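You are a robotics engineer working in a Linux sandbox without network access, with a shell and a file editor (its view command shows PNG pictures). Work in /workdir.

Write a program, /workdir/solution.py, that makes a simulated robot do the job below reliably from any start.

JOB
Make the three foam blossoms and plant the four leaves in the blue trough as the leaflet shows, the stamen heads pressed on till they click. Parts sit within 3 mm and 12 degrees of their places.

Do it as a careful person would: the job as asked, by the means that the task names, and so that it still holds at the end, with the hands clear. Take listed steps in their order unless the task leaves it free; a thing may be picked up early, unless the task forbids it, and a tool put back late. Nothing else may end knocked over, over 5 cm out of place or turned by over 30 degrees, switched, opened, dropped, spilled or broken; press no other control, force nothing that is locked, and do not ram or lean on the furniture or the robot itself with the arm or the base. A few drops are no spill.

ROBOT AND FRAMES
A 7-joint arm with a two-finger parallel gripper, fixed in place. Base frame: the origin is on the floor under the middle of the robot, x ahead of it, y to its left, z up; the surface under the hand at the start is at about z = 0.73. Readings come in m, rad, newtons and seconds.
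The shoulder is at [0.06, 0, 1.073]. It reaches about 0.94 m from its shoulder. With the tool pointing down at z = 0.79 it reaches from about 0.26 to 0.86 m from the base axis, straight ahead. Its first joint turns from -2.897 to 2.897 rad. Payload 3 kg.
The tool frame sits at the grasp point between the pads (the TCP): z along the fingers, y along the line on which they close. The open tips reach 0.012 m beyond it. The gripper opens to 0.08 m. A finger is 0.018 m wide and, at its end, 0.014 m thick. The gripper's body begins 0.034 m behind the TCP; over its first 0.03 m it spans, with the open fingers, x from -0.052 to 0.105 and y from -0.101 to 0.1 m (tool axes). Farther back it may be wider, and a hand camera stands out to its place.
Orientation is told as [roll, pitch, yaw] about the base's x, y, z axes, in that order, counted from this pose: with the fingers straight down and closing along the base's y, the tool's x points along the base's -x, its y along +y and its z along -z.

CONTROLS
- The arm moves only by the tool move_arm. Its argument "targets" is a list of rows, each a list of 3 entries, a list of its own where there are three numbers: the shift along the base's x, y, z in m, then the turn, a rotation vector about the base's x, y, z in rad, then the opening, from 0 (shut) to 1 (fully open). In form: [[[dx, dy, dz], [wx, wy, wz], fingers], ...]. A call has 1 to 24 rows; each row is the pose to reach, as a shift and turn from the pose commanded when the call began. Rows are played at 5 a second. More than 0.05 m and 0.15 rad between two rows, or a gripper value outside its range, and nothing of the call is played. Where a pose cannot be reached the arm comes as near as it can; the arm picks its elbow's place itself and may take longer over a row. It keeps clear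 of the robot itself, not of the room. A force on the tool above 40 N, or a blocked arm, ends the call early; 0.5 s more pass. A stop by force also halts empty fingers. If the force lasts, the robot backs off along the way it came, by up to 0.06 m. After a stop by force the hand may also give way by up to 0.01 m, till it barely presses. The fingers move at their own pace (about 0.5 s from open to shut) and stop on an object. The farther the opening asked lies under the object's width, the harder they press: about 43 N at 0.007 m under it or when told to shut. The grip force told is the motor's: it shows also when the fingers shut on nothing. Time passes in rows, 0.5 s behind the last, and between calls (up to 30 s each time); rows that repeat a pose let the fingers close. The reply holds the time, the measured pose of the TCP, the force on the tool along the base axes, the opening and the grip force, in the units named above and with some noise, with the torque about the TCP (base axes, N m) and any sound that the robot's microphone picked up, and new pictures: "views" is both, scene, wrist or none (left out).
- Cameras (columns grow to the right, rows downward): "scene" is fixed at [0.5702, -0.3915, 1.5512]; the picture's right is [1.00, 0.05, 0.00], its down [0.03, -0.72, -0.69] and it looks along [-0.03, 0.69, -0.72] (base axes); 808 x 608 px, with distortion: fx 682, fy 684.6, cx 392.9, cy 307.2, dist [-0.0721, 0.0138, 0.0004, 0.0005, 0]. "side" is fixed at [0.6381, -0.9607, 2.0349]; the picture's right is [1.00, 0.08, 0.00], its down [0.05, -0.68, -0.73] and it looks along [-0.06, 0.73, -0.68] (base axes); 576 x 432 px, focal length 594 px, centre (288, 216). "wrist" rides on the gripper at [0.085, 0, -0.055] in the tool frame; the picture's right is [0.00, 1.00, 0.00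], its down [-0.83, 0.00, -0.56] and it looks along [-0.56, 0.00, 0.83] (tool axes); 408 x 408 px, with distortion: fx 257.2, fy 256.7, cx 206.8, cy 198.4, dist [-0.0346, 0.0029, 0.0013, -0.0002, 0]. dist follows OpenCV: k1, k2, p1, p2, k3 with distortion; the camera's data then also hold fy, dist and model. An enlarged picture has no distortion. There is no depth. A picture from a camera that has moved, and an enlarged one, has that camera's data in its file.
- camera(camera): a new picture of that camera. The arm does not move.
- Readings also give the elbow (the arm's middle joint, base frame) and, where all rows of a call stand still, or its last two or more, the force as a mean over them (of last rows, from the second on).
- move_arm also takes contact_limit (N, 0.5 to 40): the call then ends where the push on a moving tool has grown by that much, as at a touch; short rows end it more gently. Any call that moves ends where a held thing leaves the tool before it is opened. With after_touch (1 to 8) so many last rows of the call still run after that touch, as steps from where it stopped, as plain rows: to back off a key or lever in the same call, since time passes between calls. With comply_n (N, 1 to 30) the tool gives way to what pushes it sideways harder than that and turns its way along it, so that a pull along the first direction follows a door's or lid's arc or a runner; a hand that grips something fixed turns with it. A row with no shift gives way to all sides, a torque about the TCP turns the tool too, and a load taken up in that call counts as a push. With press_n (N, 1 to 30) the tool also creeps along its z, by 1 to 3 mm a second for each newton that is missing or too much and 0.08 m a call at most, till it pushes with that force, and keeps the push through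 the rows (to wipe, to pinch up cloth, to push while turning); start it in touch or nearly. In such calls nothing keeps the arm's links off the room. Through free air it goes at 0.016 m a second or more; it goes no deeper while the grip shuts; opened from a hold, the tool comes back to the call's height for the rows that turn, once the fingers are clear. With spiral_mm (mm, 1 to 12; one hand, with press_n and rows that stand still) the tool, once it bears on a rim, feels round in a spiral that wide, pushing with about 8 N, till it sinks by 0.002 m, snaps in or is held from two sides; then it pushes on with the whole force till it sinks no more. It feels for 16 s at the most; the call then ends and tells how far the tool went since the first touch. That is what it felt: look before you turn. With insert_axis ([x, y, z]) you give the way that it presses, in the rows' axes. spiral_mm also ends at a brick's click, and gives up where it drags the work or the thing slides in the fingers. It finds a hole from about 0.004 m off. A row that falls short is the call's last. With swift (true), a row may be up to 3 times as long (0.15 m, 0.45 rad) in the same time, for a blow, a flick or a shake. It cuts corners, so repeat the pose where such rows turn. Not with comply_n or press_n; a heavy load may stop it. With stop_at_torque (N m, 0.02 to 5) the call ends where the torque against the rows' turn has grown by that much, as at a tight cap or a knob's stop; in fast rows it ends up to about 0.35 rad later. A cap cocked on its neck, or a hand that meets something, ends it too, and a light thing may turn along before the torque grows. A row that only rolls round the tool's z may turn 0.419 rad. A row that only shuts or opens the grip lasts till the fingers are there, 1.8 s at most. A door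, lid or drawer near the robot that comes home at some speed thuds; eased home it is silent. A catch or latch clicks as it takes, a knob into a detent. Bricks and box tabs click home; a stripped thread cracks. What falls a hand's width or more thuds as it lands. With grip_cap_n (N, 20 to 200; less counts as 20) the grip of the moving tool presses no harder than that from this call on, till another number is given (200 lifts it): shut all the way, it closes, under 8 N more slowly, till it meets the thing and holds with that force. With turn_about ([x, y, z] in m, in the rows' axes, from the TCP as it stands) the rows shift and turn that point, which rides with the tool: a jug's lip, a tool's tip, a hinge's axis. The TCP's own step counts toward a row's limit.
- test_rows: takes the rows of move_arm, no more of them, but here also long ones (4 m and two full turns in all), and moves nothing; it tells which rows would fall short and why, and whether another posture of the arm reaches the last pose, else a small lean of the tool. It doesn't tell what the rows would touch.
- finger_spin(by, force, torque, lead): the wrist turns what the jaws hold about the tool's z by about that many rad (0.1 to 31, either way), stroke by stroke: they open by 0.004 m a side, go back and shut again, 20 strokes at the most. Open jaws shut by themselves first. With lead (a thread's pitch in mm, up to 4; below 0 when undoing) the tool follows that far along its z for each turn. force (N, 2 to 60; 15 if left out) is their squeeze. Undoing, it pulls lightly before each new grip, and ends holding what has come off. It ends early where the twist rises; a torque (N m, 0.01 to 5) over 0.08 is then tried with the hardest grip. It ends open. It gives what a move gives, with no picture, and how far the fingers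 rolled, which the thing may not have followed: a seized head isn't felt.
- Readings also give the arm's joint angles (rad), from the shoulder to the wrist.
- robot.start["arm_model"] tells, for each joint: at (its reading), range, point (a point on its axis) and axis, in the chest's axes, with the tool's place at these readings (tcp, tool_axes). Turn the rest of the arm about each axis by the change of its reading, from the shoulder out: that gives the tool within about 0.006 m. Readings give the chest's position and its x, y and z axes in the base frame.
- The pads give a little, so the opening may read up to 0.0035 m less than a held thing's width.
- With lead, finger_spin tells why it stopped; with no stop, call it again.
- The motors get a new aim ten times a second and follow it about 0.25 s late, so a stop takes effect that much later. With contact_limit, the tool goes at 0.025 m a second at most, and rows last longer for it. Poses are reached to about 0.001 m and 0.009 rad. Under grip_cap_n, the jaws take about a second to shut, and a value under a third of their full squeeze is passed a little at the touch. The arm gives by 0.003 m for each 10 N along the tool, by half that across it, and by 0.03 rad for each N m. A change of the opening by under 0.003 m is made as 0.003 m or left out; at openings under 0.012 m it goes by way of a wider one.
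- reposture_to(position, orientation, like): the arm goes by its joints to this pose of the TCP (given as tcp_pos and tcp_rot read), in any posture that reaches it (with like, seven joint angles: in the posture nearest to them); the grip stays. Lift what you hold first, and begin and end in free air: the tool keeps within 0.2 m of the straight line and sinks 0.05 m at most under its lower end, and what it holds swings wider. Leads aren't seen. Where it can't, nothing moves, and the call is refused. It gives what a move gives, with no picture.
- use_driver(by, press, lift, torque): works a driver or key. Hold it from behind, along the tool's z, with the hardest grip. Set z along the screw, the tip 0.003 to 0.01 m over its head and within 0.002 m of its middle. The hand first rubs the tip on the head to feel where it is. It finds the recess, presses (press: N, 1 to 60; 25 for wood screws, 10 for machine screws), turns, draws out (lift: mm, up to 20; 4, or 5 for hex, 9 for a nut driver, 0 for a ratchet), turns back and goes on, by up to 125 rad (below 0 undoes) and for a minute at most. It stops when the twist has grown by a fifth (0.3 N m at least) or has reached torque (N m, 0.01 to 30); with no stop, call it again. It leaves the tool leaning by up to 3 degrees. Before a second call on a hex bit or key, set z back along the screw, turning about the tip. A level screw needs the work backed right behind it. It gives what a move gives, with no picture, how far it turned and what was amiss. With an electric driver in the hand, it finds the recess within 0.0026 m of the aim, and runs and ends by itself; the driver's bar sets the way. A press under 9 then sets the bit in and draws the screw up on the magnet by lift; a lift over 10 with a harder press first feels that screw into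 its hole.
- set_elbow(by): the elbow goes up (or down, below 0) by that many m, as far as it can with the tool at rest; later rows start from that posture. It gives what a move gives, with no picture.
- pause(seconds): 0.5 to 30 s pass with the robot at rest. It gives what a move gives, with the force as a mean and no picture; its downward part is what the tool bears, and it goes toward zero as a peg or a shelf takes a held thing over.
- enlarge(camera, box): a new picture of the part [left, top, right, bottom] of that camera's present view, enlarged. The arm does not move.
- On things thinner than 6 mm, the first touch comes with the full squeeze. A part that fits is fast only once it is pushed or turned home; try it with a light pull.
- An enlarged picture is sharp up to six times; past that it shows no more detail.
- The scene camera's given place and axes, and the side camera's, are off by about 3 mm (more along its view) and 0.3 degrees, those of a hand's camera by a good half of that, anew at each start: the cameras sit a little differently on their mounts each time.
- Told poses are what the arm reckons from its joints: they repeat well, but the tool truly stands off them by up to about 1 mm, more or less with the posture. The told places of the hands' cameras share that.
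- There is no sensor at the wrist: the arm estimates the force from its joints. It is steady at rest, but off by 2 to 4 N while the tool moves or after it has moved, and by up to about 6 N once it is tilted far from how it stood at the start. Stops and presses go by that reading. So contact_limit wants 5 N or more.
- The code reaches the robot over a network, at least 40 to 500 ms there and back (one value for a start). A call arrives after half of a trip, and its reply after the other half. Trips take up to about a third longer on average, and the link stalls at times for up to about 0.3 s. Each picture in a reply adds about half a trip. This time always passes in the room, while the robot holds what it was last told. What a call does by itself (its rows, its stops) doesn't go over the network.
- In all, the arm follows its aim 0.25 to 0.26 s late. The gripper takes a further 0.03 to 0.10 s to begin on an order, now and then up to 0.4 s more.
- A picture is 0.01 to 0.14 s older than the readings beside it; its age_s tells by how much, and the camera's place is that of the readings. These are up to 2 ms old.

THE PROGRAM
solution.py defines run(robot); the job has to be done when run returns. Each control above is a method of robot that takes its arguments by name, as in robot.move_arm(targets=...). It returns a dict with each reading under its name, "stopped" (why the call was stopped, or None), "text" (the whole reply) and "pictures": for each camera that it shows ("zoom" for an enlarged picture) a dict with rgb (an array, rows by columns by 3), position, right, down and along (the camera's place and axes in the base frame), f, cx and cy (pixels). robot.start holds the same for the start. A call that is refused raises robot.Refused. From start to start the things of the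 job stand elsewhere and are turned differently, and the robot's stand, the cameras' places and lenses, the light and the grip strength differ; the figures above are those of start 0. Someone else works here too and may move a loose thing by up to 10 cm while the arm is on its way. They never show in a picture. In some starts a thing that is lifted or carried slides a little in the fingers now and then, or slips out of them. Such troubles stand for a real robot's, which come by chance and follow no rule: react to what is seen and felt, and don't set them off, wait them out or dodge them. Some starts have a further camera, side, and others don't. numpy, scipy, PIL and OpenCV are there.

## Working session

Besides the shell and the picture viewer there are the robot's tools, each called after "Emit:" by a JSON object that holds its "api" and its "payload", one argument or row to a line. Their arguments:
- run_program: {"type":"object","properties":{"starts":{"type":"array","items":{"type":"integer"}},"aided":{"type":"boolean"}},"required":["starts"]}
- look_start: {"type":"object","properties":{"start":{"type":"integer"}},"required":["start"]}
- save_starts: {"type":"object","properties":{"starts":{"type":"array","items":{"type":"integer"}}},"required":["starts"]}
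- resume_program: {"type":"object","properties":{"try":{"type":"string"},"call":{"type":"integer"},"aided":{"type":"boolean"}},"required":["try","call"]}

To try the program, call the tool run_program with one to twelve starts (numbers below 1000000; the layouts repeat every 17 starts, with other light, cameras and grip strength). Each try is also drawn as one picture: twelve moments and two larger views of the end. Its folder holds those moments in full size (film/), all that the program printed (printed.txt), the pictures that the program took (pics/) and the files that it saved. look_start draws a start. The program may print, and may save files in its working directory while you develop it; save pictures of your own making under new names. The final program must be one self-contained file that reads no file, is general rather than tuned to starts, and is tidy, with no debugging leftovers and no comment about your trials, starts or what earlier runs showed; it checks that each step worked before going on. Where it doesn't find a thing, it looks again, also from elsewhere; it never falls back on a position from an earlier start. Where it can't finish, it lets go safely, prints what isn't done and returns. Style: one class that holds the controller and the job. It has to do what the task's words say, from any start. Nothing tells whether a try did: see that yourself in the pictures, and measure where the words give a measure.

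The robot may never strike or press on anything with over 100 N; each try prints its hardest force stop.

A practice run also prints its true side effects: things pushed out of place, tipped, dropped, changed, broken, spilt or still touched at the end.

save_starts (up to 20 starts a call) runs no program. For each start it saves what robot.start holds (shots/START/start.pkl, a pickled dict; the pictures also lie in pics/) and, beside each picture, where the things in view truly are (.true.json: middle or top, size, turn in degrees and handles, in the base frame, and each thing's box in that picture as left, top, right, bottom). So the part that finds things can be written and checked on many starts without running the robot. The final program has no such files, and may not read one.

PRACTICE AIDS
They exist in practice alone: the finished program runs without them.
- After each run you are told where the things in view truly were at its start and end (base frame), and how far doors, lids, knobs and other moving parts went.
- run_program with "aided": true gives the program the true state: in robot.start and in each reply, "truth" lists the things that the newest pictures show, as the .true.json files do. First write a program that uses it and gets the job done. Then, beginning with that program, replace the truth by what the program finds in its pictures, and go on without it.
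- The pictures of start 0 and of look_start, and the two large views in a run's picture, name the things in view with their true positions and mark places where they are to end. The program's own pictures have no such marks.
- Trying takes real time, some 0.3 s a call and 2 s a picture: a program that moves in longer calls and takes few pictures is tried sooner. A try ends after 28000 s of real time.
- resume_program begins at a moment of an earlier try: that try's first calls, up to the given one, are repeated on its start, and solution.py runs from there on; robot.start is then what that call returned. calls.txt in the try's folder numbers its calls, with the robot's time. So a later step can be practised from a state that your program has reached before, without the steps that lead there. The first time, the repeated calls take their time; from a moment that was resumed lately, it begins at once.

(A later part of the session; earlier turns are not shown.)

```bash
cd /workdir && wc -l src/*.py && cat b.sh t1.py dbg.py ev.sh seg.sh
```

```text
  140 src/a_geom.py
   68 src/b_kit.py
  101 src/c_view.py
   59 src/d_fit.py
   74 src/e_find.py
   68 src/f_arm.py
  138 src/g_room.py
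   65 src/h_parts.py
  217 src/i_search.py
  214 src/j_grasp.py
  275 src/p_ctrl.py
   85 src/q_job.py
  225 src/r_hand.py
    4 src/z_run.py
 1733 total
cat src/[a-y]_*.py dbg.py ${1:-t1.py} > solution.py
def run(robot):
    f=fresh(robot); f.find_trough(); f.survey(); carry_on(f)


import pickle,sys,time,traceback,os
np.set_printoptions(precision=4,suppress=True,linewidth=170)
cv2.setNumThreads(1)
_log=open('log.txt','w'); _t0=time.time(); _n=[0]; _last={}
def log(*a): print(*a,file=_log,flush=True)
def desc(T): return 'xyz%s yaw%.1f tilt%.1f'%(np.round(T[:3,3]/MM,1),heading(T[:3,0]),angle(T[:3,2],UP))
def pack(v):
    d=dict(vars(v)); d.pop('lab'); d.pop('covered'); d['rgb']=cv2.imencode('.png',v.rgb)[1]; return d
def show(view,items,text=''):
    im=view.rgb[...,::-1].copy()
    for k,(m,T) in enumerate(items):
        for u in contour(view,m,T)[1]: cv2.circle(im,tuple(np.round(u*8).astype(int).tolist()),4,[(0,0,255),(255,0,255),(255,128,0)][k%3],-1,cv2.LINE_AA,3)
    _n[0]+=1; cv2.putText(im,'%d %s'%(_n[0],text),(2,16),0,.6,(255,255,255),2); cv2.imwrite('d%03d.jpg'%_n[0],im); pickle.dump((pack(view),[T for m,T in items]),open('d%03d.pkl'%_n[0],'wb')); return 'd%03d'%_n[0]
def state(f):
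    r=f.reply; return '#%d t%.0f tcp%s ln%.0f w%.1f g%.1f F%s'%(f.robot.n,r['time_s'],np.round(f.tool[:3,3]/MM,1),angle(f.tool[:3,2],-UP),r['grip_width']/MM,r['finger_force'],np.round(f.world[:3,:3].T@r['wrist_force'],1))
def wrap(name,after=None,before=None,failed=None):
    old=getattr(Florist,name)
    def new(self,*a,**k):
        t=time.process_time()
        if before: before(self,*a,**k)
        try: r=old(self,*a,**k)
        except Trouble as e:
            if not hasattr(e,'seen'): e.seen=1; log('  !!',name,e,'|',state(self),failed(self,*a) if failed else '')
            raise
        if after: after(self,r,time.process_time()-t,*a,**k)
        return r
    setattr(Florist,name,new)
_refine=refine
def refine(*a,**k):
    r=_refine(*a,**k); _last.setdefault('fits',[]).append(r); return r
def _snap(f,r,*a,**k): _last['view']=r; _last['fits']=[]
wrap('snap',_snap)
def bestfit(): return max(_last['fits'],key=lambda f:f.fit) if _last['fits'] else Record(fit=0,pose=np.eye(4),squash=0)
def showbest(kind,text):
    b=bestfit(); v=_last['view']; return 'fit%.2f n%d sq%.2f '%(b.fit,len(_last['fits']),b.squash)+show(v,[(MODELS[kind],squashed(b.pose,v.tool[:3,1],b.squash)),(MODELS['trough'],v.screens[1][0])],text)
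wrap('plan',lambda f,r,t,part,slot: log(' plan %.1fs'%t,desc(part.pose),'->',r.target.role,desc(r.target.pose),'c%.1f'%r.cost,'G',np.round(r.grasp.tools[:3,3]/MM,1),'th%.0f ln%.0f w%.0f'%(angle(r.grasp.tools[:3,2],-UP),angle((part.pose@r.grasp.tools)[:3,2],-UP),r.grasp.width/MM)),failed=lambda f,p,s:desc(p.pose))
def _held(f,r,t):
    p=f.held; log('  held moved%.1f'%(r/MM),np.round(p.in_hand[:3,3]/MM,1),desc(p.pose),showbest(p.kind,'held'),state(f))
wrap('study_held',_held,failed=lambda f:showbest(f.held.kind,'held?'))
wrap('take',failed=lambda f,p,pl:showbest(p.kind,'take?'))
def _sort(f,r,t,views,point,radius):
    L=[p for p in f.loose if in_picture(views[-1],pixels(views[-1],middle_of(p)))]
    if radius==0: [show(v,[(MODELS[p.kind],p.pose) for p in L if p.sure],'look') for v in views]; return
    log(' look%d %.1fs'%(len(views),t),np.round(point/MM),' '.join('%s%s%s'%(p.kind,'' if p.sure else '?',np.round(middle_of(p)[:2]/MM).astype(int)) for p in L),[show(v,[(MODELS[p.kind],p.pose) for p in L if p.sure],'look') for v in views])
wrap('sort_out',_sort)
wrap('survey',lambda f,r,t: log('survey',{k:sum(p.kind==k and p.sure for p in f.loose) for k in COLOURS},'clues',sum(not p.sure for p in f.loose)))
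wrap('find_leaflet',lambda f,r,t,v: log('leaflet',f.leaflet[0]/MM))
wrap('hover',lambda f,r,t,T: log('  hover',r.role,desc(r.pose)))
wrap('lower',lambda f,r,t,T: log('  lower',r,state(f)))
wrap('press',lambda f,r,t,*a: log('  press',r,state(f)))
wrap('sits_well',lambda f,r,t,p,slot: log('  SITS' if r else '  !! sits badly','d%.1f a%.1f'%(distance(p.pose,f.trough@slot.pose)/MM,turned_apart(p.kind,p.pose,f.trough@slot.pose)),desc(p.pose),showbest(p.kind,'sits')))
wrap('pick_out',before=lambda f,slot: (log('== %s cpu%.0f real%.0f'%(slot.name,time.process_time(),time.time()-_t0),state(f)),save(f)))
wrap('recover',lambda f,r,t: log('  recovered',state(f)))
wrap('travel')
wrap('slack',lambda f,r,t,*a: log('  slack',np.round(r/MM,1),'fit%.2f'%bestfit().fit) if r is not None else log('  NO SLACK',np.round(bestfit().pose[:3,3]/MM,1),showbest('trough','slack')))
wrap('follow_trough',lambda f,r,t: log('  TROUGH',desc(f.trough)))
class Counted:
    def __init__(s,robot,n=0,start=None): s.r,s.n,s.Refused=robot,n,robot.Refused; s.start=start or robot.start
    def __getattr__(s,name):
        def call(**k):
            s.n+=1
            try: r=getattr(s.r,name)(**k)
            except s.Refused as e: log('    REFUSED',s.n,name,e,'from',np.array(getattr(s,'q',[])),'to',np.array(k.get('like',[])),np.array(k.get('position',[]))); raise
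            if 'joint angles' in r: s.q=r['joint angles']
            if 'heard' in r['text']: log('    SOUND',s.n,[l for l in r['text'].split('\n') if 'heard' in l])
            if r.get('stopped'): log('    stop',s.n,r['stopped'][:90])
            return r
        return call
def save(f):
    d={k:v for k,v in vars(f).items() if k not in('robot','lens')}; d['reply']=None
    pickle.dump(d,open('s%04d.pkl'%f.robot.n,'wb'))
def restore(robot,run,n):
    st=pickle.load(open('/workdir/runs/%s/start.pkl'%run,'rb'))
    f=Florist(Counted(robot,n,st)); vars(f).update(pickle.load(open('/workdir/runs/%s/s%04d.pkl'%(run,n),'rb'))); f.note(f.robot.pause(seconds=.5)); pickle.dump(st,open('start.pkl','wb')); return f
def fresh(robot):
    st=dict(robot.start); st['pictures']={'wrist':st['pictures']['wrist'],'scene':None}; pickle.dump(st,open('start.pkl','wb')); return Florist(Counted(robot))
def carry_on(f,last=None,first=0):
    try:
        for slot in make_slots()[first:last]:
            if slot.name not in f.planted: f.fill(slot)
    except Trouble as e: log('GAVE UP',e); print('GAVE UP',e)
    log('END',len(f.planted),state(f)); print('planted',len(f.planted))
# events per slot: ev.sh RUN
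python3 - "$@" <<'P'
import sys,re
for run in sys.argv[1:]:
    out=[];cur=None
    for l in open('runs/%s/log.txt'%run):
        if l.startswith('=='):
            n=re.sub(r' cpu.*','',l[3:].strip()); n=n.replace(' petal layer','').replace(' of blossom ','').replace('stamen ','').replace(' ','')
            if n!=cur: out.append('\n  '*(n[-1] in '1' and n[:4]!='leaf' or n=='leaf4')+' '+n+'#'+re.search(r'#(\d+)',l)[1]+':'); cur=n
            else: out.append(',')
        elif l.startswith(' plan'): out.append({'home':'H','stand':'S','rest':'R'}[re.search(r'-> (\w+)',l)[1]])
        elif 'hover' in l and '!!' not in l: out.append(l.split()[1][0])
        elif 'lower False' in l: out.append('m')
        elif 'press False' in l: out.append('(noclick)')
        elif 'SITS' in l: out.append('='+re.search(r'd([\d.]+)',l)[1]+'/'+re.search(r' a(\d+)',l)[1])
        elif 'sits badly' in l: out.append('(bad '+re.search(r' d([\d.]+)',l)[1]+'/'+re.search(r' a(\d+)',l)[1]+')')
        elif '!!' in l: out.append('['+re.sub(r'the (leaf|calyx|stamen head|\w+ petal layer)','',' '.join(l.split('|')[0].split()[2:])).strip()[:22]+']')
        elif 'TROUGH' in l: out.append('T')
        elif 'thud' in l: out.append('*')
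        elif 'REFUSED' in l: out.append('?')
        elif l.startswith('survey'): out.append('V')
        elif l.startswith('GAVE') or l.startswith('END'): out.append(' '+l.strip()[:22])
    print(run,''.join(out))
P
# seg.sh RUN fromcall nlines
awk -v n=$2 '{ if (!on && $1=="==" && match($0,/#[0-9]+/) && substr($0,RSTART+1,RLENGTH-1)+0>=n) on=1; if (on) print }' runs/$1/log.txt | grep -v '^ look\|^  hover\|^  recovered' | sed -e 's/ cpu[0-9]* real[0-9]*//; s/  */ /g; s/\[ /[/g; s/stopped in row//; s/; the commanded.*//; s/the force on the tool changed by as much as was asked/touch/; s/ t[0-9]* tcp\[[^]]*\]//; s/ sq-*0.00//' | head -${3:-40} | cut -c1-170
```

```bash
cd /workdir && cat src/r_hand.py src/z_run.py
```

```text
    # ------------------------------------------------------------ handling

    def go(self, goal, posture):
        """Goes through free air to the pose, in a posture like the given one."""
        self.travel(solve(self.arm, goal, posture[None], 12)[0][0])
        if not self.move(goal, rest=1):
            raise Trouble("the hand met something")

    def rise(self, height):
        self.move(shifted(self.tool, UP * height), 0.008)

    def take(self, part, placing):
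        """Has a last look at the part from just over it, grips it and lifts it."""
        grasp, name = placing.grasp, NAMES[part.kind]
        self.set_fingers(grasp.spread)
        self.go(part.pose @ grasp.tools @ pose(UP * -APPROACH), placing.first)
        fit = refine(MODELS[part.kind], part.pose, [self.snap(middle_of(part), 0.045)], (2.5, 1.5, 1, 0.7, 0.5),
                     shift=(0.6, 0.6, 0.15), tilt=0.4, twist=1)
        if fit.fit < 0.55:
            raise Trouble(f"the {name} is not where it was")
        part.pose, goal = fit.pose, fit.pose @ grasp.tools
        self.align(goal @ pose(UP * -0.02))
        if not self.move(goal, 0.005, 1, contact_limit=10) and distance(self.tool, goal) > 2 * MM:
            self.move(goal @ pose(UP * -APPROACH), 0.008)
            raise Trouble(f"the fingers met something beside the {name}")
        self.set_fingers(grasp.grip)
        self.loose = [other for other in self.loose if other is not part]
        self.held, part.grasp = part, grasp
        part.in_hand = part.seat = inverse(self.tool) @ part.pose
        self.move(shifted(self.tool, UP * 0.02), 0.005)
        self.move(shifted(self.tool, UP * 0.025), 0.012, 1)
        self.study_held()

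    def gripping(self):
        return self.reply["finger_force"] > 0.8 and self.reply["grip_width"] > 0.2 * self.held.grasp.width

    def study_held(self):
        """Measures how the part sits in the fingers; gives how far it has shifted there."""
        part = self.held
        model, before, leaf = MODELS[part.kind], part.in_hand, part.kind == "leaf"
        part.pose = self.tool @ before
        if not self.gripping():
            raise Trouble(f"the {NAMES[part.kind]} is not in the fingers")
        view = self.snap(middle_of(part), 0.022 if part.kind == "head" else 0.04)
        squash = max(0, 0.93 - self.reply["grip_width"] / part.grasp.width) * (part.kind != "head")
        doubt = (2, 2, 2) if leaf else (1.2, 1.2, 0.15 if part.kind == "head" else 0.8)
        best = Record(fit=-1)
        for drop, tip in [(drop, tip) for drop in (0, 3, 6, 10, -3) for tip in (0, -0.2, 0.2, -0.45, 0.45)]:
            guess = shifted(view.tool @ turn([0, tip, 0]) @ part.seat, -UP * drop * MM)
            fit = Record(pose=guess)
            for _ in range(1 + leaf):
                fit = refine(model, fit.pose, [view], shift=doubt, tilt=6, twist=6, axis=view.tool[:3, 1], squash=squash,
                             squash_doubt=0.1 * squash + 1e-5)
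            if fit.fit > best.fit + (0.01 if leaf else 0.05):
                best, seat = fit, inverse(view.tool) @ (fit.pose if leaf else guess)
            if best.fit > (0.86 if leaf else 0.78):
                break
        if best.fit < 0.5:
            raise Trouble(f"the {NAMES[part.kind]} can't be made out in the fingers")
        part.pose, part.in_hand, part.seat = best.pose, inverse(view.tool) @ best.pose, seat
        return distance(before, part.in_hand) + 0.012 * np.linalg.norm(rotation_between(before, part.in_hand))

    def hover(self, slot):
        """Brings the held part over the best target that its seat in the fingers allows."""
        part, measured = self.held, False
        for tries_left in range(5, -1, -1):
            grasp = Record(tools=inverse(part.in_hand)[None], cost=np.zeros(1), spread=part.grasp.spread[None])
            placing = self.best_placing(part, grasp, self.targets(slot, part))
            if not placing:
                raise Trouble(f"no way to set the {NAMES[part.kind]} down")
            target = placing.target
            self.go(shifted(target.pose, target.way * (target.rise + HOVER)) @ inverse(part.in_hand), placing.last)
            if self.study_held() > 2 * MM and tries_left:
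                continue
            slack = np.zeros(3) if target.role == "rest" else self.slack(target.pose[:3, 3])
            if slack is not None or measured or not tries_left:
                break
            self.follow_trough()
            measured = True
        target.pose = shifted(target.pose, np.zeros(3) if slack is None else slack)
        self.align(shifted(target.pose, target.way * (target.rise + HOVER)) @ inverse(part.in_hand))
        return target

    def lower(self, target):
        """Lowers the held part to the target. False, and back up, if it missed the pin or the hole."""
        part, start = self.held, self.tool
        goal = target.pose @ inverse(part.in_hand)
        if target.rise > 0:
            entered = shifted(goal, target.way * max(0.0, target.rise - 4.5 * MM))
            self.move(entered, 0.004, 1, contact_limit=7)
            if distance(self.tool, entered) > 2.5 * MM or self.study_held() > 3 * MM:
                self.move(start, 0.005, 1)
                self.study_held()
                return False
        self.move(goal, 0.005, 1, contact_limit=7)
        return True

    def press(self):
        """Presses down, step by step, till a click is heard; then takes the push back."""
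        start, rest, aim, clicked = self.tool[2, 3], self.reply["wrist_force"][2], 0.0, False
        while not clicked and aim > -0.022 and self.reply["wrist_force"][2] - rest < 27 and start - self.tool[2, 3] < 0.007:
            self.step(-1.5 * MM)
            aim = self.tool[2, 3] - start if self.reply["stopped"] else aim - 1.5 * MM
            clicked = "heard: snap" in self.reply["text"] or "heard: click" in self.reply["text"]
        self.step(self.tool[2, 3] - start - aim)
        return clicked

    def let_go(self):
        part = self.held
        self.set_fingers(part.grasp.spread)
        self.held, part.pose = None, self.tool @ part.in_hand
        self.loose.append(part)
        self.move(backed_off(self.tool), 0.008, 1)

    def put(self, slot):
        """Sets the held part down in the slot or on its way there, and gives the target."""
        for _ in range(4):
            target = self.hover(slot)
            if self.lower(target):
                self.held.clicked = self.held.kind == "head" and target.role == "home" and self.press()
                self.let_go()
                return target
        raise Trouble(f"the {NAMES[self.held.kind]} keeps missing its place")

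    def recover(self):
        """Gets the hand free and empty after a step that failed, and finds out where the part is."""
        part = self.held
        self.rise(0.03)
        if part and self.gripping():
            spot = self.free_spots(self.tool[:3, 3])[0]
            tools = np.array([pose(spot + UP * 0.075) @ spin(yaw) @ POINTING_DOWN for yaw in range(0, 360, 30)])
            postures, cost = self.best_postures(tools, self.things())
            self.go(tools[cost.argmin()], postures[cost.argmin()])
            lowest = min(part_points(part, self.tool @ part.in_hand)[:, 2].min(), self.tool[2, 3] - PAD_TIP)
            self.move(shifted(self.tool, UP * (spot[2] + 0.004 - lowest)), 0.005, 1, contact_limit=6)
            self.let_go()
            self.scan(spot)
        elif part:
            self.held = None
            self.set_fingers(0.05)
            known = sum(other.kind == part.kind and other.sure for other in self.loose)
            self.scan(middle_of(part) * [1, 1, 0] + UP * MAT[2, 1])
            if sum(other.kind == part.kind and other.sure for other in self.loose) <= known:
                self.survey()

    # ------------------------------------------------------------ the job

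    def lies_flat(self, part):
        point = part.pose[:3, 3]
        return (part.kind in LAYERS and part.sure and angle(part.pose[:3, 2], UP) < 6
                and abs(point[2] - support_height(point)) < 4 * MM and np.ptp(support_height(part_points(part))) == 0)

    def pick_out(self, slot):
        """A loose part for the slot, whose pose is known well enough to take it."""
        def effort(part):
            middle = middle_of(part)
            failures = sum(np.linalg.norm(point - middle) < 0.03 for point in self.awkward)
            return (0.5 * failures + 2 * (not part.sure) + 0.2 * np.linalg.norm(middle - slot.pose[:3, 3])
                    - 1.2 * (box_gap(middle * [1, 1, 0], TROUGH) <= 0))

        for _ in range(10):
            choice = [part for part in self.loose
                      if part.kind == slot.kind or not part.sure and COLOURS[part.kind] == COLOURS[slot.kind]]
            if not choice:
                self.survey()
                continue
            part = min(choice, key=effort)
            point = middle_of(part)
            if self.lies_flat(part) and all(np.linalg.norm(each - point) > 0.03 for each in self.awkward):
                part.pose = levelled(part.pose, support_height(point))
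                return part
            self.inspect(point)
            near = [part for part in self.loose if np.linalg.norm(middle_of(part) - point) < 0.042]
            found = [part for part in near if part.kind == slot.kind and part.sure]
            if found:
                return min(found, key=effort)
            self.awkward.append(point)
            if part.sure:
                self.scan(point)
        raise Trouble(f"no {NAMES[slot.kind]} was found")

    def sits_well(self, part, slot):
        """Measures the part that was just let go; whether it is in its place."""
        slack = self.slack(middle_of(part))
        place = shifted(self.trough @ slot.pose, np.zeros(3) if slack is None else slack)
        view = self.snap(middle_of(part), 0.04)
        guesses = [place, part.pose] + [place @ spin(yaw) for yaw in (-14, 14, -28, 28) if part.kind != "head"]
        fit = max((refine(MODELS[part.kind], T, [view], shift=(1, 1, 0.3), tilt=3, twist=8) for T in guesses),
                  key=lambda fit: fit.fit)
        part.pose = fit.pose
        return fit.fit > 0.5 and distance(fit.pose, place) < 2.2 * MM and turned_apart(part.kind, fit.pose, place) < 9

    def fill(self, slot):
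        """Brings a part to the slot, by way of other places where that takes a new grasp."""
        for _ in range(14):
            point = None
            try:
                part = self.pick_out(slot)
                point = middle_of(part)
                self.take(part, self.plan(part, slot))
                target = self.put(slot)
                if target.role == "home" and self.sits_well(part, slot) and (part.kind != "head" or part.clicked):
                    self.loose.pop()
                    self.planted[slot.name] = part
                    return
            except Trouble:
                if point is None:
                    raise
                self.awkward.append(point)
                self.recover()
        raise Trouble(f"the {slot.name} could not be put in place")

    def build(self):
        slots = make_slots()
        try:
            self.find_trough()
            self.survey()
            for slot in slots:
                self.fill(slot)
        except Trouble as trouble:
            print(f"Stopped: {trouble}.")
        self.rise(0.08)
        undone = [slot.name for slot in slots if slot.name not in self.planted]
        print("Not done: " + ", ".join(undone) if undone else "All parts are in place.")


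def run(robot):
    Florist(robot).build()
```

```bash
cd /workdir && cat src/p_ctrl.py
```

```text
# ---------------------------------------------------------------- the controller and the job

SURVEY = ((-440, 60), (-440, -160), (-250, -160), (-250, 60), (0, 90), (-70, -160), (110, -160), (240, 70), (290, -160),
          (430, -160), (430, 70))


class Trouble(Exception):
    """A step that could not be done as planned."""


class Florist:
    """Poses are kept in the frame in which the trough was found, which stands at self.world in the robot's base frame."""

    def __init__(self, robot):
        self.robot = robot
        self.trough, self.mount, self.bias = np.eye(4), np.eye(4), np.zeros(3)
        self.set_world(np.eye(4), robot.start)
        self.lens = robot.start["pictures"]["wrist"]
        self.camera = inverse(self.tool) @ make_view(self.lens).told
        self.opening = FULL_OPENING
        self.loose, self.planted, self.held, self.awkward = [], {}, None, []
        self.leaflet = LEAFLET + np.array([(-60, 40), (0, 0), (0, 0)]) * MM
        self.random = np.random.default_rng(0)

    # ------------------------------------------------------------ moving

    def set_world(self, world, reply):
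        self.world, self.arm = world, make_arm(self.robot.start, world)
        self.note(reply)

    def note(self, reply):
        self.reply, self.posture = reply, np.array(reply["joint angles"])
        told = pose(reply["tcp_pos"], Rotation.from_euler("xyz", reply["tcp_rot"]).as_matrix()) @ POINTING_DOWN
        self.tool = inverse(self.world) @ told

    def move(self, goal, pace=0.04, rest=0, **limits):
        """Goes straight to the goal, at so many metres a row. False if it was stopped by a touch."""
        for _ in range(8):
            shift = self.world[:3, :3] @ (goal[:3, 3] - self.tool[:3, 3])
            roll = self.world[:3, :3] @ rotation_between(self.tool, goal)
            count = int(max(np.linalg.norm(shift) / pace, np.linalg.norm(roll) / 0.14)) + 1
            shares = np.minimum(np.arange(1, count + rest + 1) / count, 1)[:24]
            rows = [[list(shift * share), list(roll * share), self.opening / FULL_OPENING] for share in shares]
            self.note(self.robot.move_arm(targets=rows, **limits))
            stopped = self.reply["stopped"]
            if stopped and "held thing" not in stopped:
                return False
            if not stopped and shares[-1] == 1:
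                break
        if distance(self.tool, goal) > 0.01:
            raise Trouble("a pose is out of reach")
        return True

    def align(self, goal):
        """Comes as near to the goal as the arm can."""
        for _ in range(4):
            if not self.move(goal, 0.005, 1) or distance(self.tool, goal) < 0.45 * MM:
                break

    def step(self, rise, rows=3, **limits):
        """Shifts the arm's aim up or down, wherever the tool itself has got to."""
        self.note(self.robot.move_arm(targets=[[[0, 0, rise], [0, 0, 0], self.opening / FULL_OPENING]] * rows, **limits))

    def set_fingers(self, opening, force=20):
        self.opening = float(np.clip(opening, 0, FULL_OPENING))
        for _ in range(4):
            self.step(0, 5, grip_cap_n=force)
            if not self.reply["stopped"]:
                break

    def fixed_points(self):
        return np.concatenate([apply(self.trough, TROUGH_POINTS), leaflet_ends(self.leaflet)]
                              + [part_points(part) for part in self.planted.values()])

    def loose_points(self, but=None):
        return np.concatenate([np.zeros((0, 3))] + [part_points(part) for part in self.loose if part is not but])

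    def things(self):
        """Points of the stems and of all parts that are not in the hand."""
        return np.concatenate([self.fixed_points(), self.loose_points()])

    def path_gap(self, path):
        """The least room along a path of postures, relative to what is wanted there."""
        steps = np.concatenate([np.linspace(a, b, int(np.abs(b - a).max() / 0.025) + 2)
                                for a, b in zip(path, path[1:])])
        tools, things = forward(self.arm, steps)[0], self.things()
        gap = np.minimum(hand_gap(tools, self.opening, things), arm_gap(self.arm, steps, things))
        if self.held:
            load = carried(tools, part_points(self.held, self.held.in_hand)[::3])
            gap = np.minimum(gap, np.minimum(room_gap(load), cKDTree(things).query(load)[0] - 3 * MM).min(1))
        gone = np.r_[0, np.cumsum(np.abs(np.diff(steps, axis=0)).max(1))]
        wanted = np.minimum(0.03, np.minimum(gap[0] + 0.1 * gone, gap[-1] + 0.1 * (gone[-1] - gone)))
        return float((gap - wanted).min())

    def raised(self, posture, height):
        tool = forward(self.arm, posture[None])[0][0]
        inward = unit((self.arm.points[0] - tool[:3, 3]) * [1, 1, 0])
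        return solve(self.arm, shifted(tool, (UP + 0.15 * inward) * height), posture[None], 15)[0][0]

    def route(self, posture):
        routes = []
        for first, second in ((0, 0), (0.04, 0.04), (0.09, 0.03), (0.03, 0.09), (0.1, 0.1), (0.17, 0.17), (0.27, 0.27)):
            via = [self.raised(self.posture, first), self.raised(posture, second)] if first else []
            path = [self.posture] + via + [posture]
            routes.append((self.path_gap(path), path))
            if routes[-1][0] > -3 * MM:
                return path
        gap, path = max(routes, key=lambda route: route[0])
        if gap < -20 * MM:
            raise Trouble("no free way")
        return path

    def travel(self, posture):
        """Goes to the posture through free air, by the joints where the robot will, else in short straight moves."""
        path = self.route(posture)
        steps = [step for a, b in zip(path, path[1:]) for step in np.linspace(a, b, int(np.abs(b - a).max() / 1.0) + 2)[1:]]
        for step in steps:
            goal = self.world @ forward(self.arm, step[None])[0][0] @ POINTING_DOWN
            try:
                self.note(self.robot.reposture_to(position=list(goal[:3, 3]), like=list(step),
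                                                  orientation=list(Rotation.from_matrix(goal[:3, :3]).as_euler("xyz"))))
                free = not self.reply["stopped"] or "held thing" in self.reply["stopped"]
            except self.robot.Refused:
                free = all(self.move(tool) for tool in forward(self.arm, np.linspace(self.posture, step, 5)[1:])[0])
            if not free:
                raise Trouble("the arm was stopped on its way")

    def best_postures(self, tools, things):
        """For each pose the easiest posture that reaches it and keeps clear, and its cost."""
        postures, reached = postures_for(self.arm, tools, self.posture)
        clear = arm_gap(self.arm, postures.reshape(-1, 7), things).reshape(reached.shape) > 0
        cost = 0.12 * np.linalg.norm(postures - self.posture, axis=2) + strain(self.arm, postures)
        cost = np.where(reached & clear, cost, np.inf)
        return postures[np.arange(len(tools)), cost.argmin(1)], cost.min(1)

    # ------------------------------------------------------------ looking

    def snap(self, point, radius):
        """An enlarged picture of the hand camera, of so many metres round the point."""
        lens, size = self.lens, len(self.lens["rgb"])
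        local = apply(inverse(self.tool @ self.camera), point)
        depth = max(local[2], 0.03)
        half = int(np.clip(radius / depth * lens["f"], size / 12, size / 2))
        u, v = np.clip(local[:2] / depth * lens["f"] + [lens["cx"], lens["cy"]], half, size - half).astype(int).tolist()
        reply = self.robot.enlarge(camera="wrist", box=[u - half, v - half, u + half, v + half])
        view = make_view(reply["pictures"]["zoom"])
        view.told = shifted(view.told, -self.bias)
        view.tool = inverse(self.world) @ view.told @ inverse(self.camera)
        view.eye = view.tool @ self.camera @ self.mount
        view.screens = [(view.tool, np.concatenate([finger_boxes(self.reply["grip_width"]), PALM[:1]])),
                        (self.trough, TROUGH[None]), (np.eye(4), RACK[None]), (SHEAR, self.leaflet[None])]
        return view

    def trough_view(self, view):
        """The view with the parts left out that might be mistaken for the trough's edges."""
        for part in self.loose + list(self.planted.values()) + [self.held] * bool(self.held):
            if in_picture(view, pixels(view, part_points(part))).any():
                view.covered |= grown(silhouette(view, MODELS[part.kind], part.pose), 5)
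        view.screens[1] = (self.trough, TROUGH[None] + [6 * MM, -6 * MM])
        return view

    def slack(self, point):
        """How far the trough stands off its reckoned place, which differs a little with the arm's posture;
        None if it isn't there."""
        view = self.trough_view(self.snap(point, 0.11))
        fit = refine(MODELS["trough"], self.trough, [view], (2, 1.2, 0.7, 0.5), shift=0.6, tilt=0.01, twist=0.01)
        return fit.pose[:3, 3] - self.trough[:3, 3] if fit.fit > 0.7 and distance(fit.pose, self.trough) < 1.5 * MM else None

    def follow_trough(self):
        """Measures the trough anew, as it stands loose, and takes along what is in it."""
        views = []
        for reach in (0.3, 0.22):
            views.append(self.trough_view(self.look(self.trough[:3, 3], 0.17, reach, views, 60)))
        guess = trough_near(views[0], self.trough)
        if guess.fit < 0.7:
            guess = trough_near(views[0], inverse(self.world) @ spotted_trough(views[0], self.world).pose)
        fit = refine(MODELS["trough"], levelled(guess.pose, 0), views, shift=1, tilt=0.01, twist=0.5)
        if fit.fit < 0.6:
            raise Trouble("the trough was lost from sight")
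        shift = levelled(fit.pose, 0) @ inverse(self.trough)
        for part in self.planted.values():
            part.pose = shift @ part.pose
        self.trough = shift @ self.trough

    def look(self, point, radius, reach=0.16, earlier=(), steepness=55, pointing=None):
        """Takes the camera to a free place within reach of the point, unlike the earlier views, for a picture."""
        tools = np.array([spin(yaw) @ POINTING_DOWN @ turn([0, pitch, 0]) @ turn([roll, 0, 0]) for yaw in range(0, 360, 30)
                          for pitch in (-0.3, 0, 0.3, 0.6, 0.9) for roll in (-0.4, 0, 0.4)])
        eyes = tools @ self.camera
        tools[:, :3, 3] = point - reach * eyes[:, :3, 2] - eyes[:, :3, 3]
        sights, things = eyes[:, :3, 2], self.things()
        cost = np.maximum(0, steepness - np.degrees(np.arcsin(-sights[:, 2]))) / 20 + self.random.random(len(tools)) / 20
        for view in earlier:
            cost += np.maximum(0, 40 - np.degrees(np.arccos(sights @ unit(point - view.eye[:3, 3]) * 0.999))) / 15
        if pointing is not None:
            cost += 8 * np.linalg.norm(tools[:, :3, 2] - pointing, axis=1) ** 2
        for side in ((0.02, 0, 0), (-0.02, 0, 0), (0, 0.02, 0), (0, -0.02, 0)):
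            cost += screened(point - reach * sights, point + side, ROOM[2:4]) / 2
        cost += 0.1 * np.arccos(np.clip((np.einsum("nij,ij->n", tools[:, :3, :3], self.tool[:3, :3]) - 1) / 2, -1, 1))
        usable = np.flatnonzero(within_reach(self.arm, tools) & (hand_gap(tools, self.opening, things) > 0.015))
        usable = usable[np.argsort(cost[usable])[:30]]
        if len(usable):
            postures, effort = self.best_postures(tools[usable], things)
            if np.isfinite(effort.min()):
                self.travel(postures[np.argmin(cost[usable] + effort)])
                self.step(0, 1)
                return self.snap(point, radius)
        if reach > 0.45:
            raise Trouble("no place to look from")
        return self.look(point, radius, reach + 0.05, earlier, steepness, pointing)

    def find_trough(self):
        """Finds the trough with the room's cameras, then measures it and the hand camera's seat from near by."""
        for name in ("scene", "side", "wrist"):
            if name not in self.robot.start["pictures"]:
                continue
            view = make_view(self.robot.camera(camera=name)["pictures"][name])
            best = spotted_trough(view, np.eye(4))
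            if best.fit > 0.5 and self.measure_trough(levelled(best.pose, SOIL_HEIGHT)):
                view.eye = inverse(best.pose) @ view.told
                return self.find_leaflet(view)
        raise Trouble("the trough was not found")

    def measure_trough(self, world):
        """Looks at the trough with the hand leaning every way, which also tells how the camera sits on the hand."""
        self.set_world(world, self.reply)
        views, tools = [], []
        for lean, degrees in ((0, 0), (50, 90), (50, 160), (50, 220), (0, 180), (50, 320), (50, 20), (0, 0)):
            point = np.array([-0.09 * bearing(degrees)[0] * bool(views), 0, 0.02])
            reach = 0.18 if views else 0.3
            views.append(self.look(point, reach / 2, reach, pointing=unit(bearing(degrees) * np.tan(np.radians(lean)) - UP)))
            tools.append(self.world @ self.tool)
            if len(views) == 1:
                self.set_world(world @ levelled(trough_near(views[0], np.eye(4)).pose, 0), self.reply)
            views[-1].screens[0] = (tools[-1], views[-1].screens[0][1])
        self.camera, bias = camera_seat(tools, [view.told for view in views])
        self.bias = self.bias + bias
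        for view in views:
            view.told = shifted(view.told, -bias)
        world, self.mount, fit = calibrate(views, self.world, self.mount, (5, 3, 2, 1.2, 0.8, 0.5, 0.5))
        self.set_world(world, self.reply)
        return fit > 0.65

    def find_leaflet(self, overview):
        """Narrows down the room that is left free for the leaflet."""
        views = [overview, self.look(np.array([0.19, 0.15, -0.03]), 0.1, 0.24, steepness=60)]
        views[-1].screens.pop()
        best = max((refine(MODELS["leaflet"], pose((x, 0, 0)), views, (8, 5, 3, 2), shift=4, tilt=0.3, twist=0.5)
                    for x in np.arange(-0.06, 0.04, 0.01)), key=lambda fit: fit.fit)
        if best.fit > 0.6:
            self.leaflet = LEAFLET + np.array([best.pose[0, 3] + np.array([-6, 6]) * MM, (0, 0), (0, 0)])

    def sort_out(self, views, point, radius):
        """Replaces what was known of the loose parts about the point by what the views show."""
        self.loose = [part for part in self.loose if np.linalg.norm((middle_of(part) - point)[:2]) > radius]
        known = [make_part("stems", self.trough, True), *self.planted.values()] + [part for part in self.loose if part.sure]
        self.loose = merged(self.loose, parts_in(views, known, self.random))

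    def scan(self, point, radius=0.11):
        self.sort_out([self.look(point, 0.15, 0.27, steepness=80)], point, radius)

    def survey(self):
        """Looks over the whole work place for loose parts."""
        self.loose = []
        for x, y in SURVEY:
            self.scan(np.array([x, y, -35]) * MM, 0)

    def inspect(self, point):
        """Finds anew, from two sides, what lies about the point."""
        views = []
        for _ in range(2):
            views.append(self.look(point, 0.06, 0.16, views))
        self.sort_out(views, point, 0.042)
```

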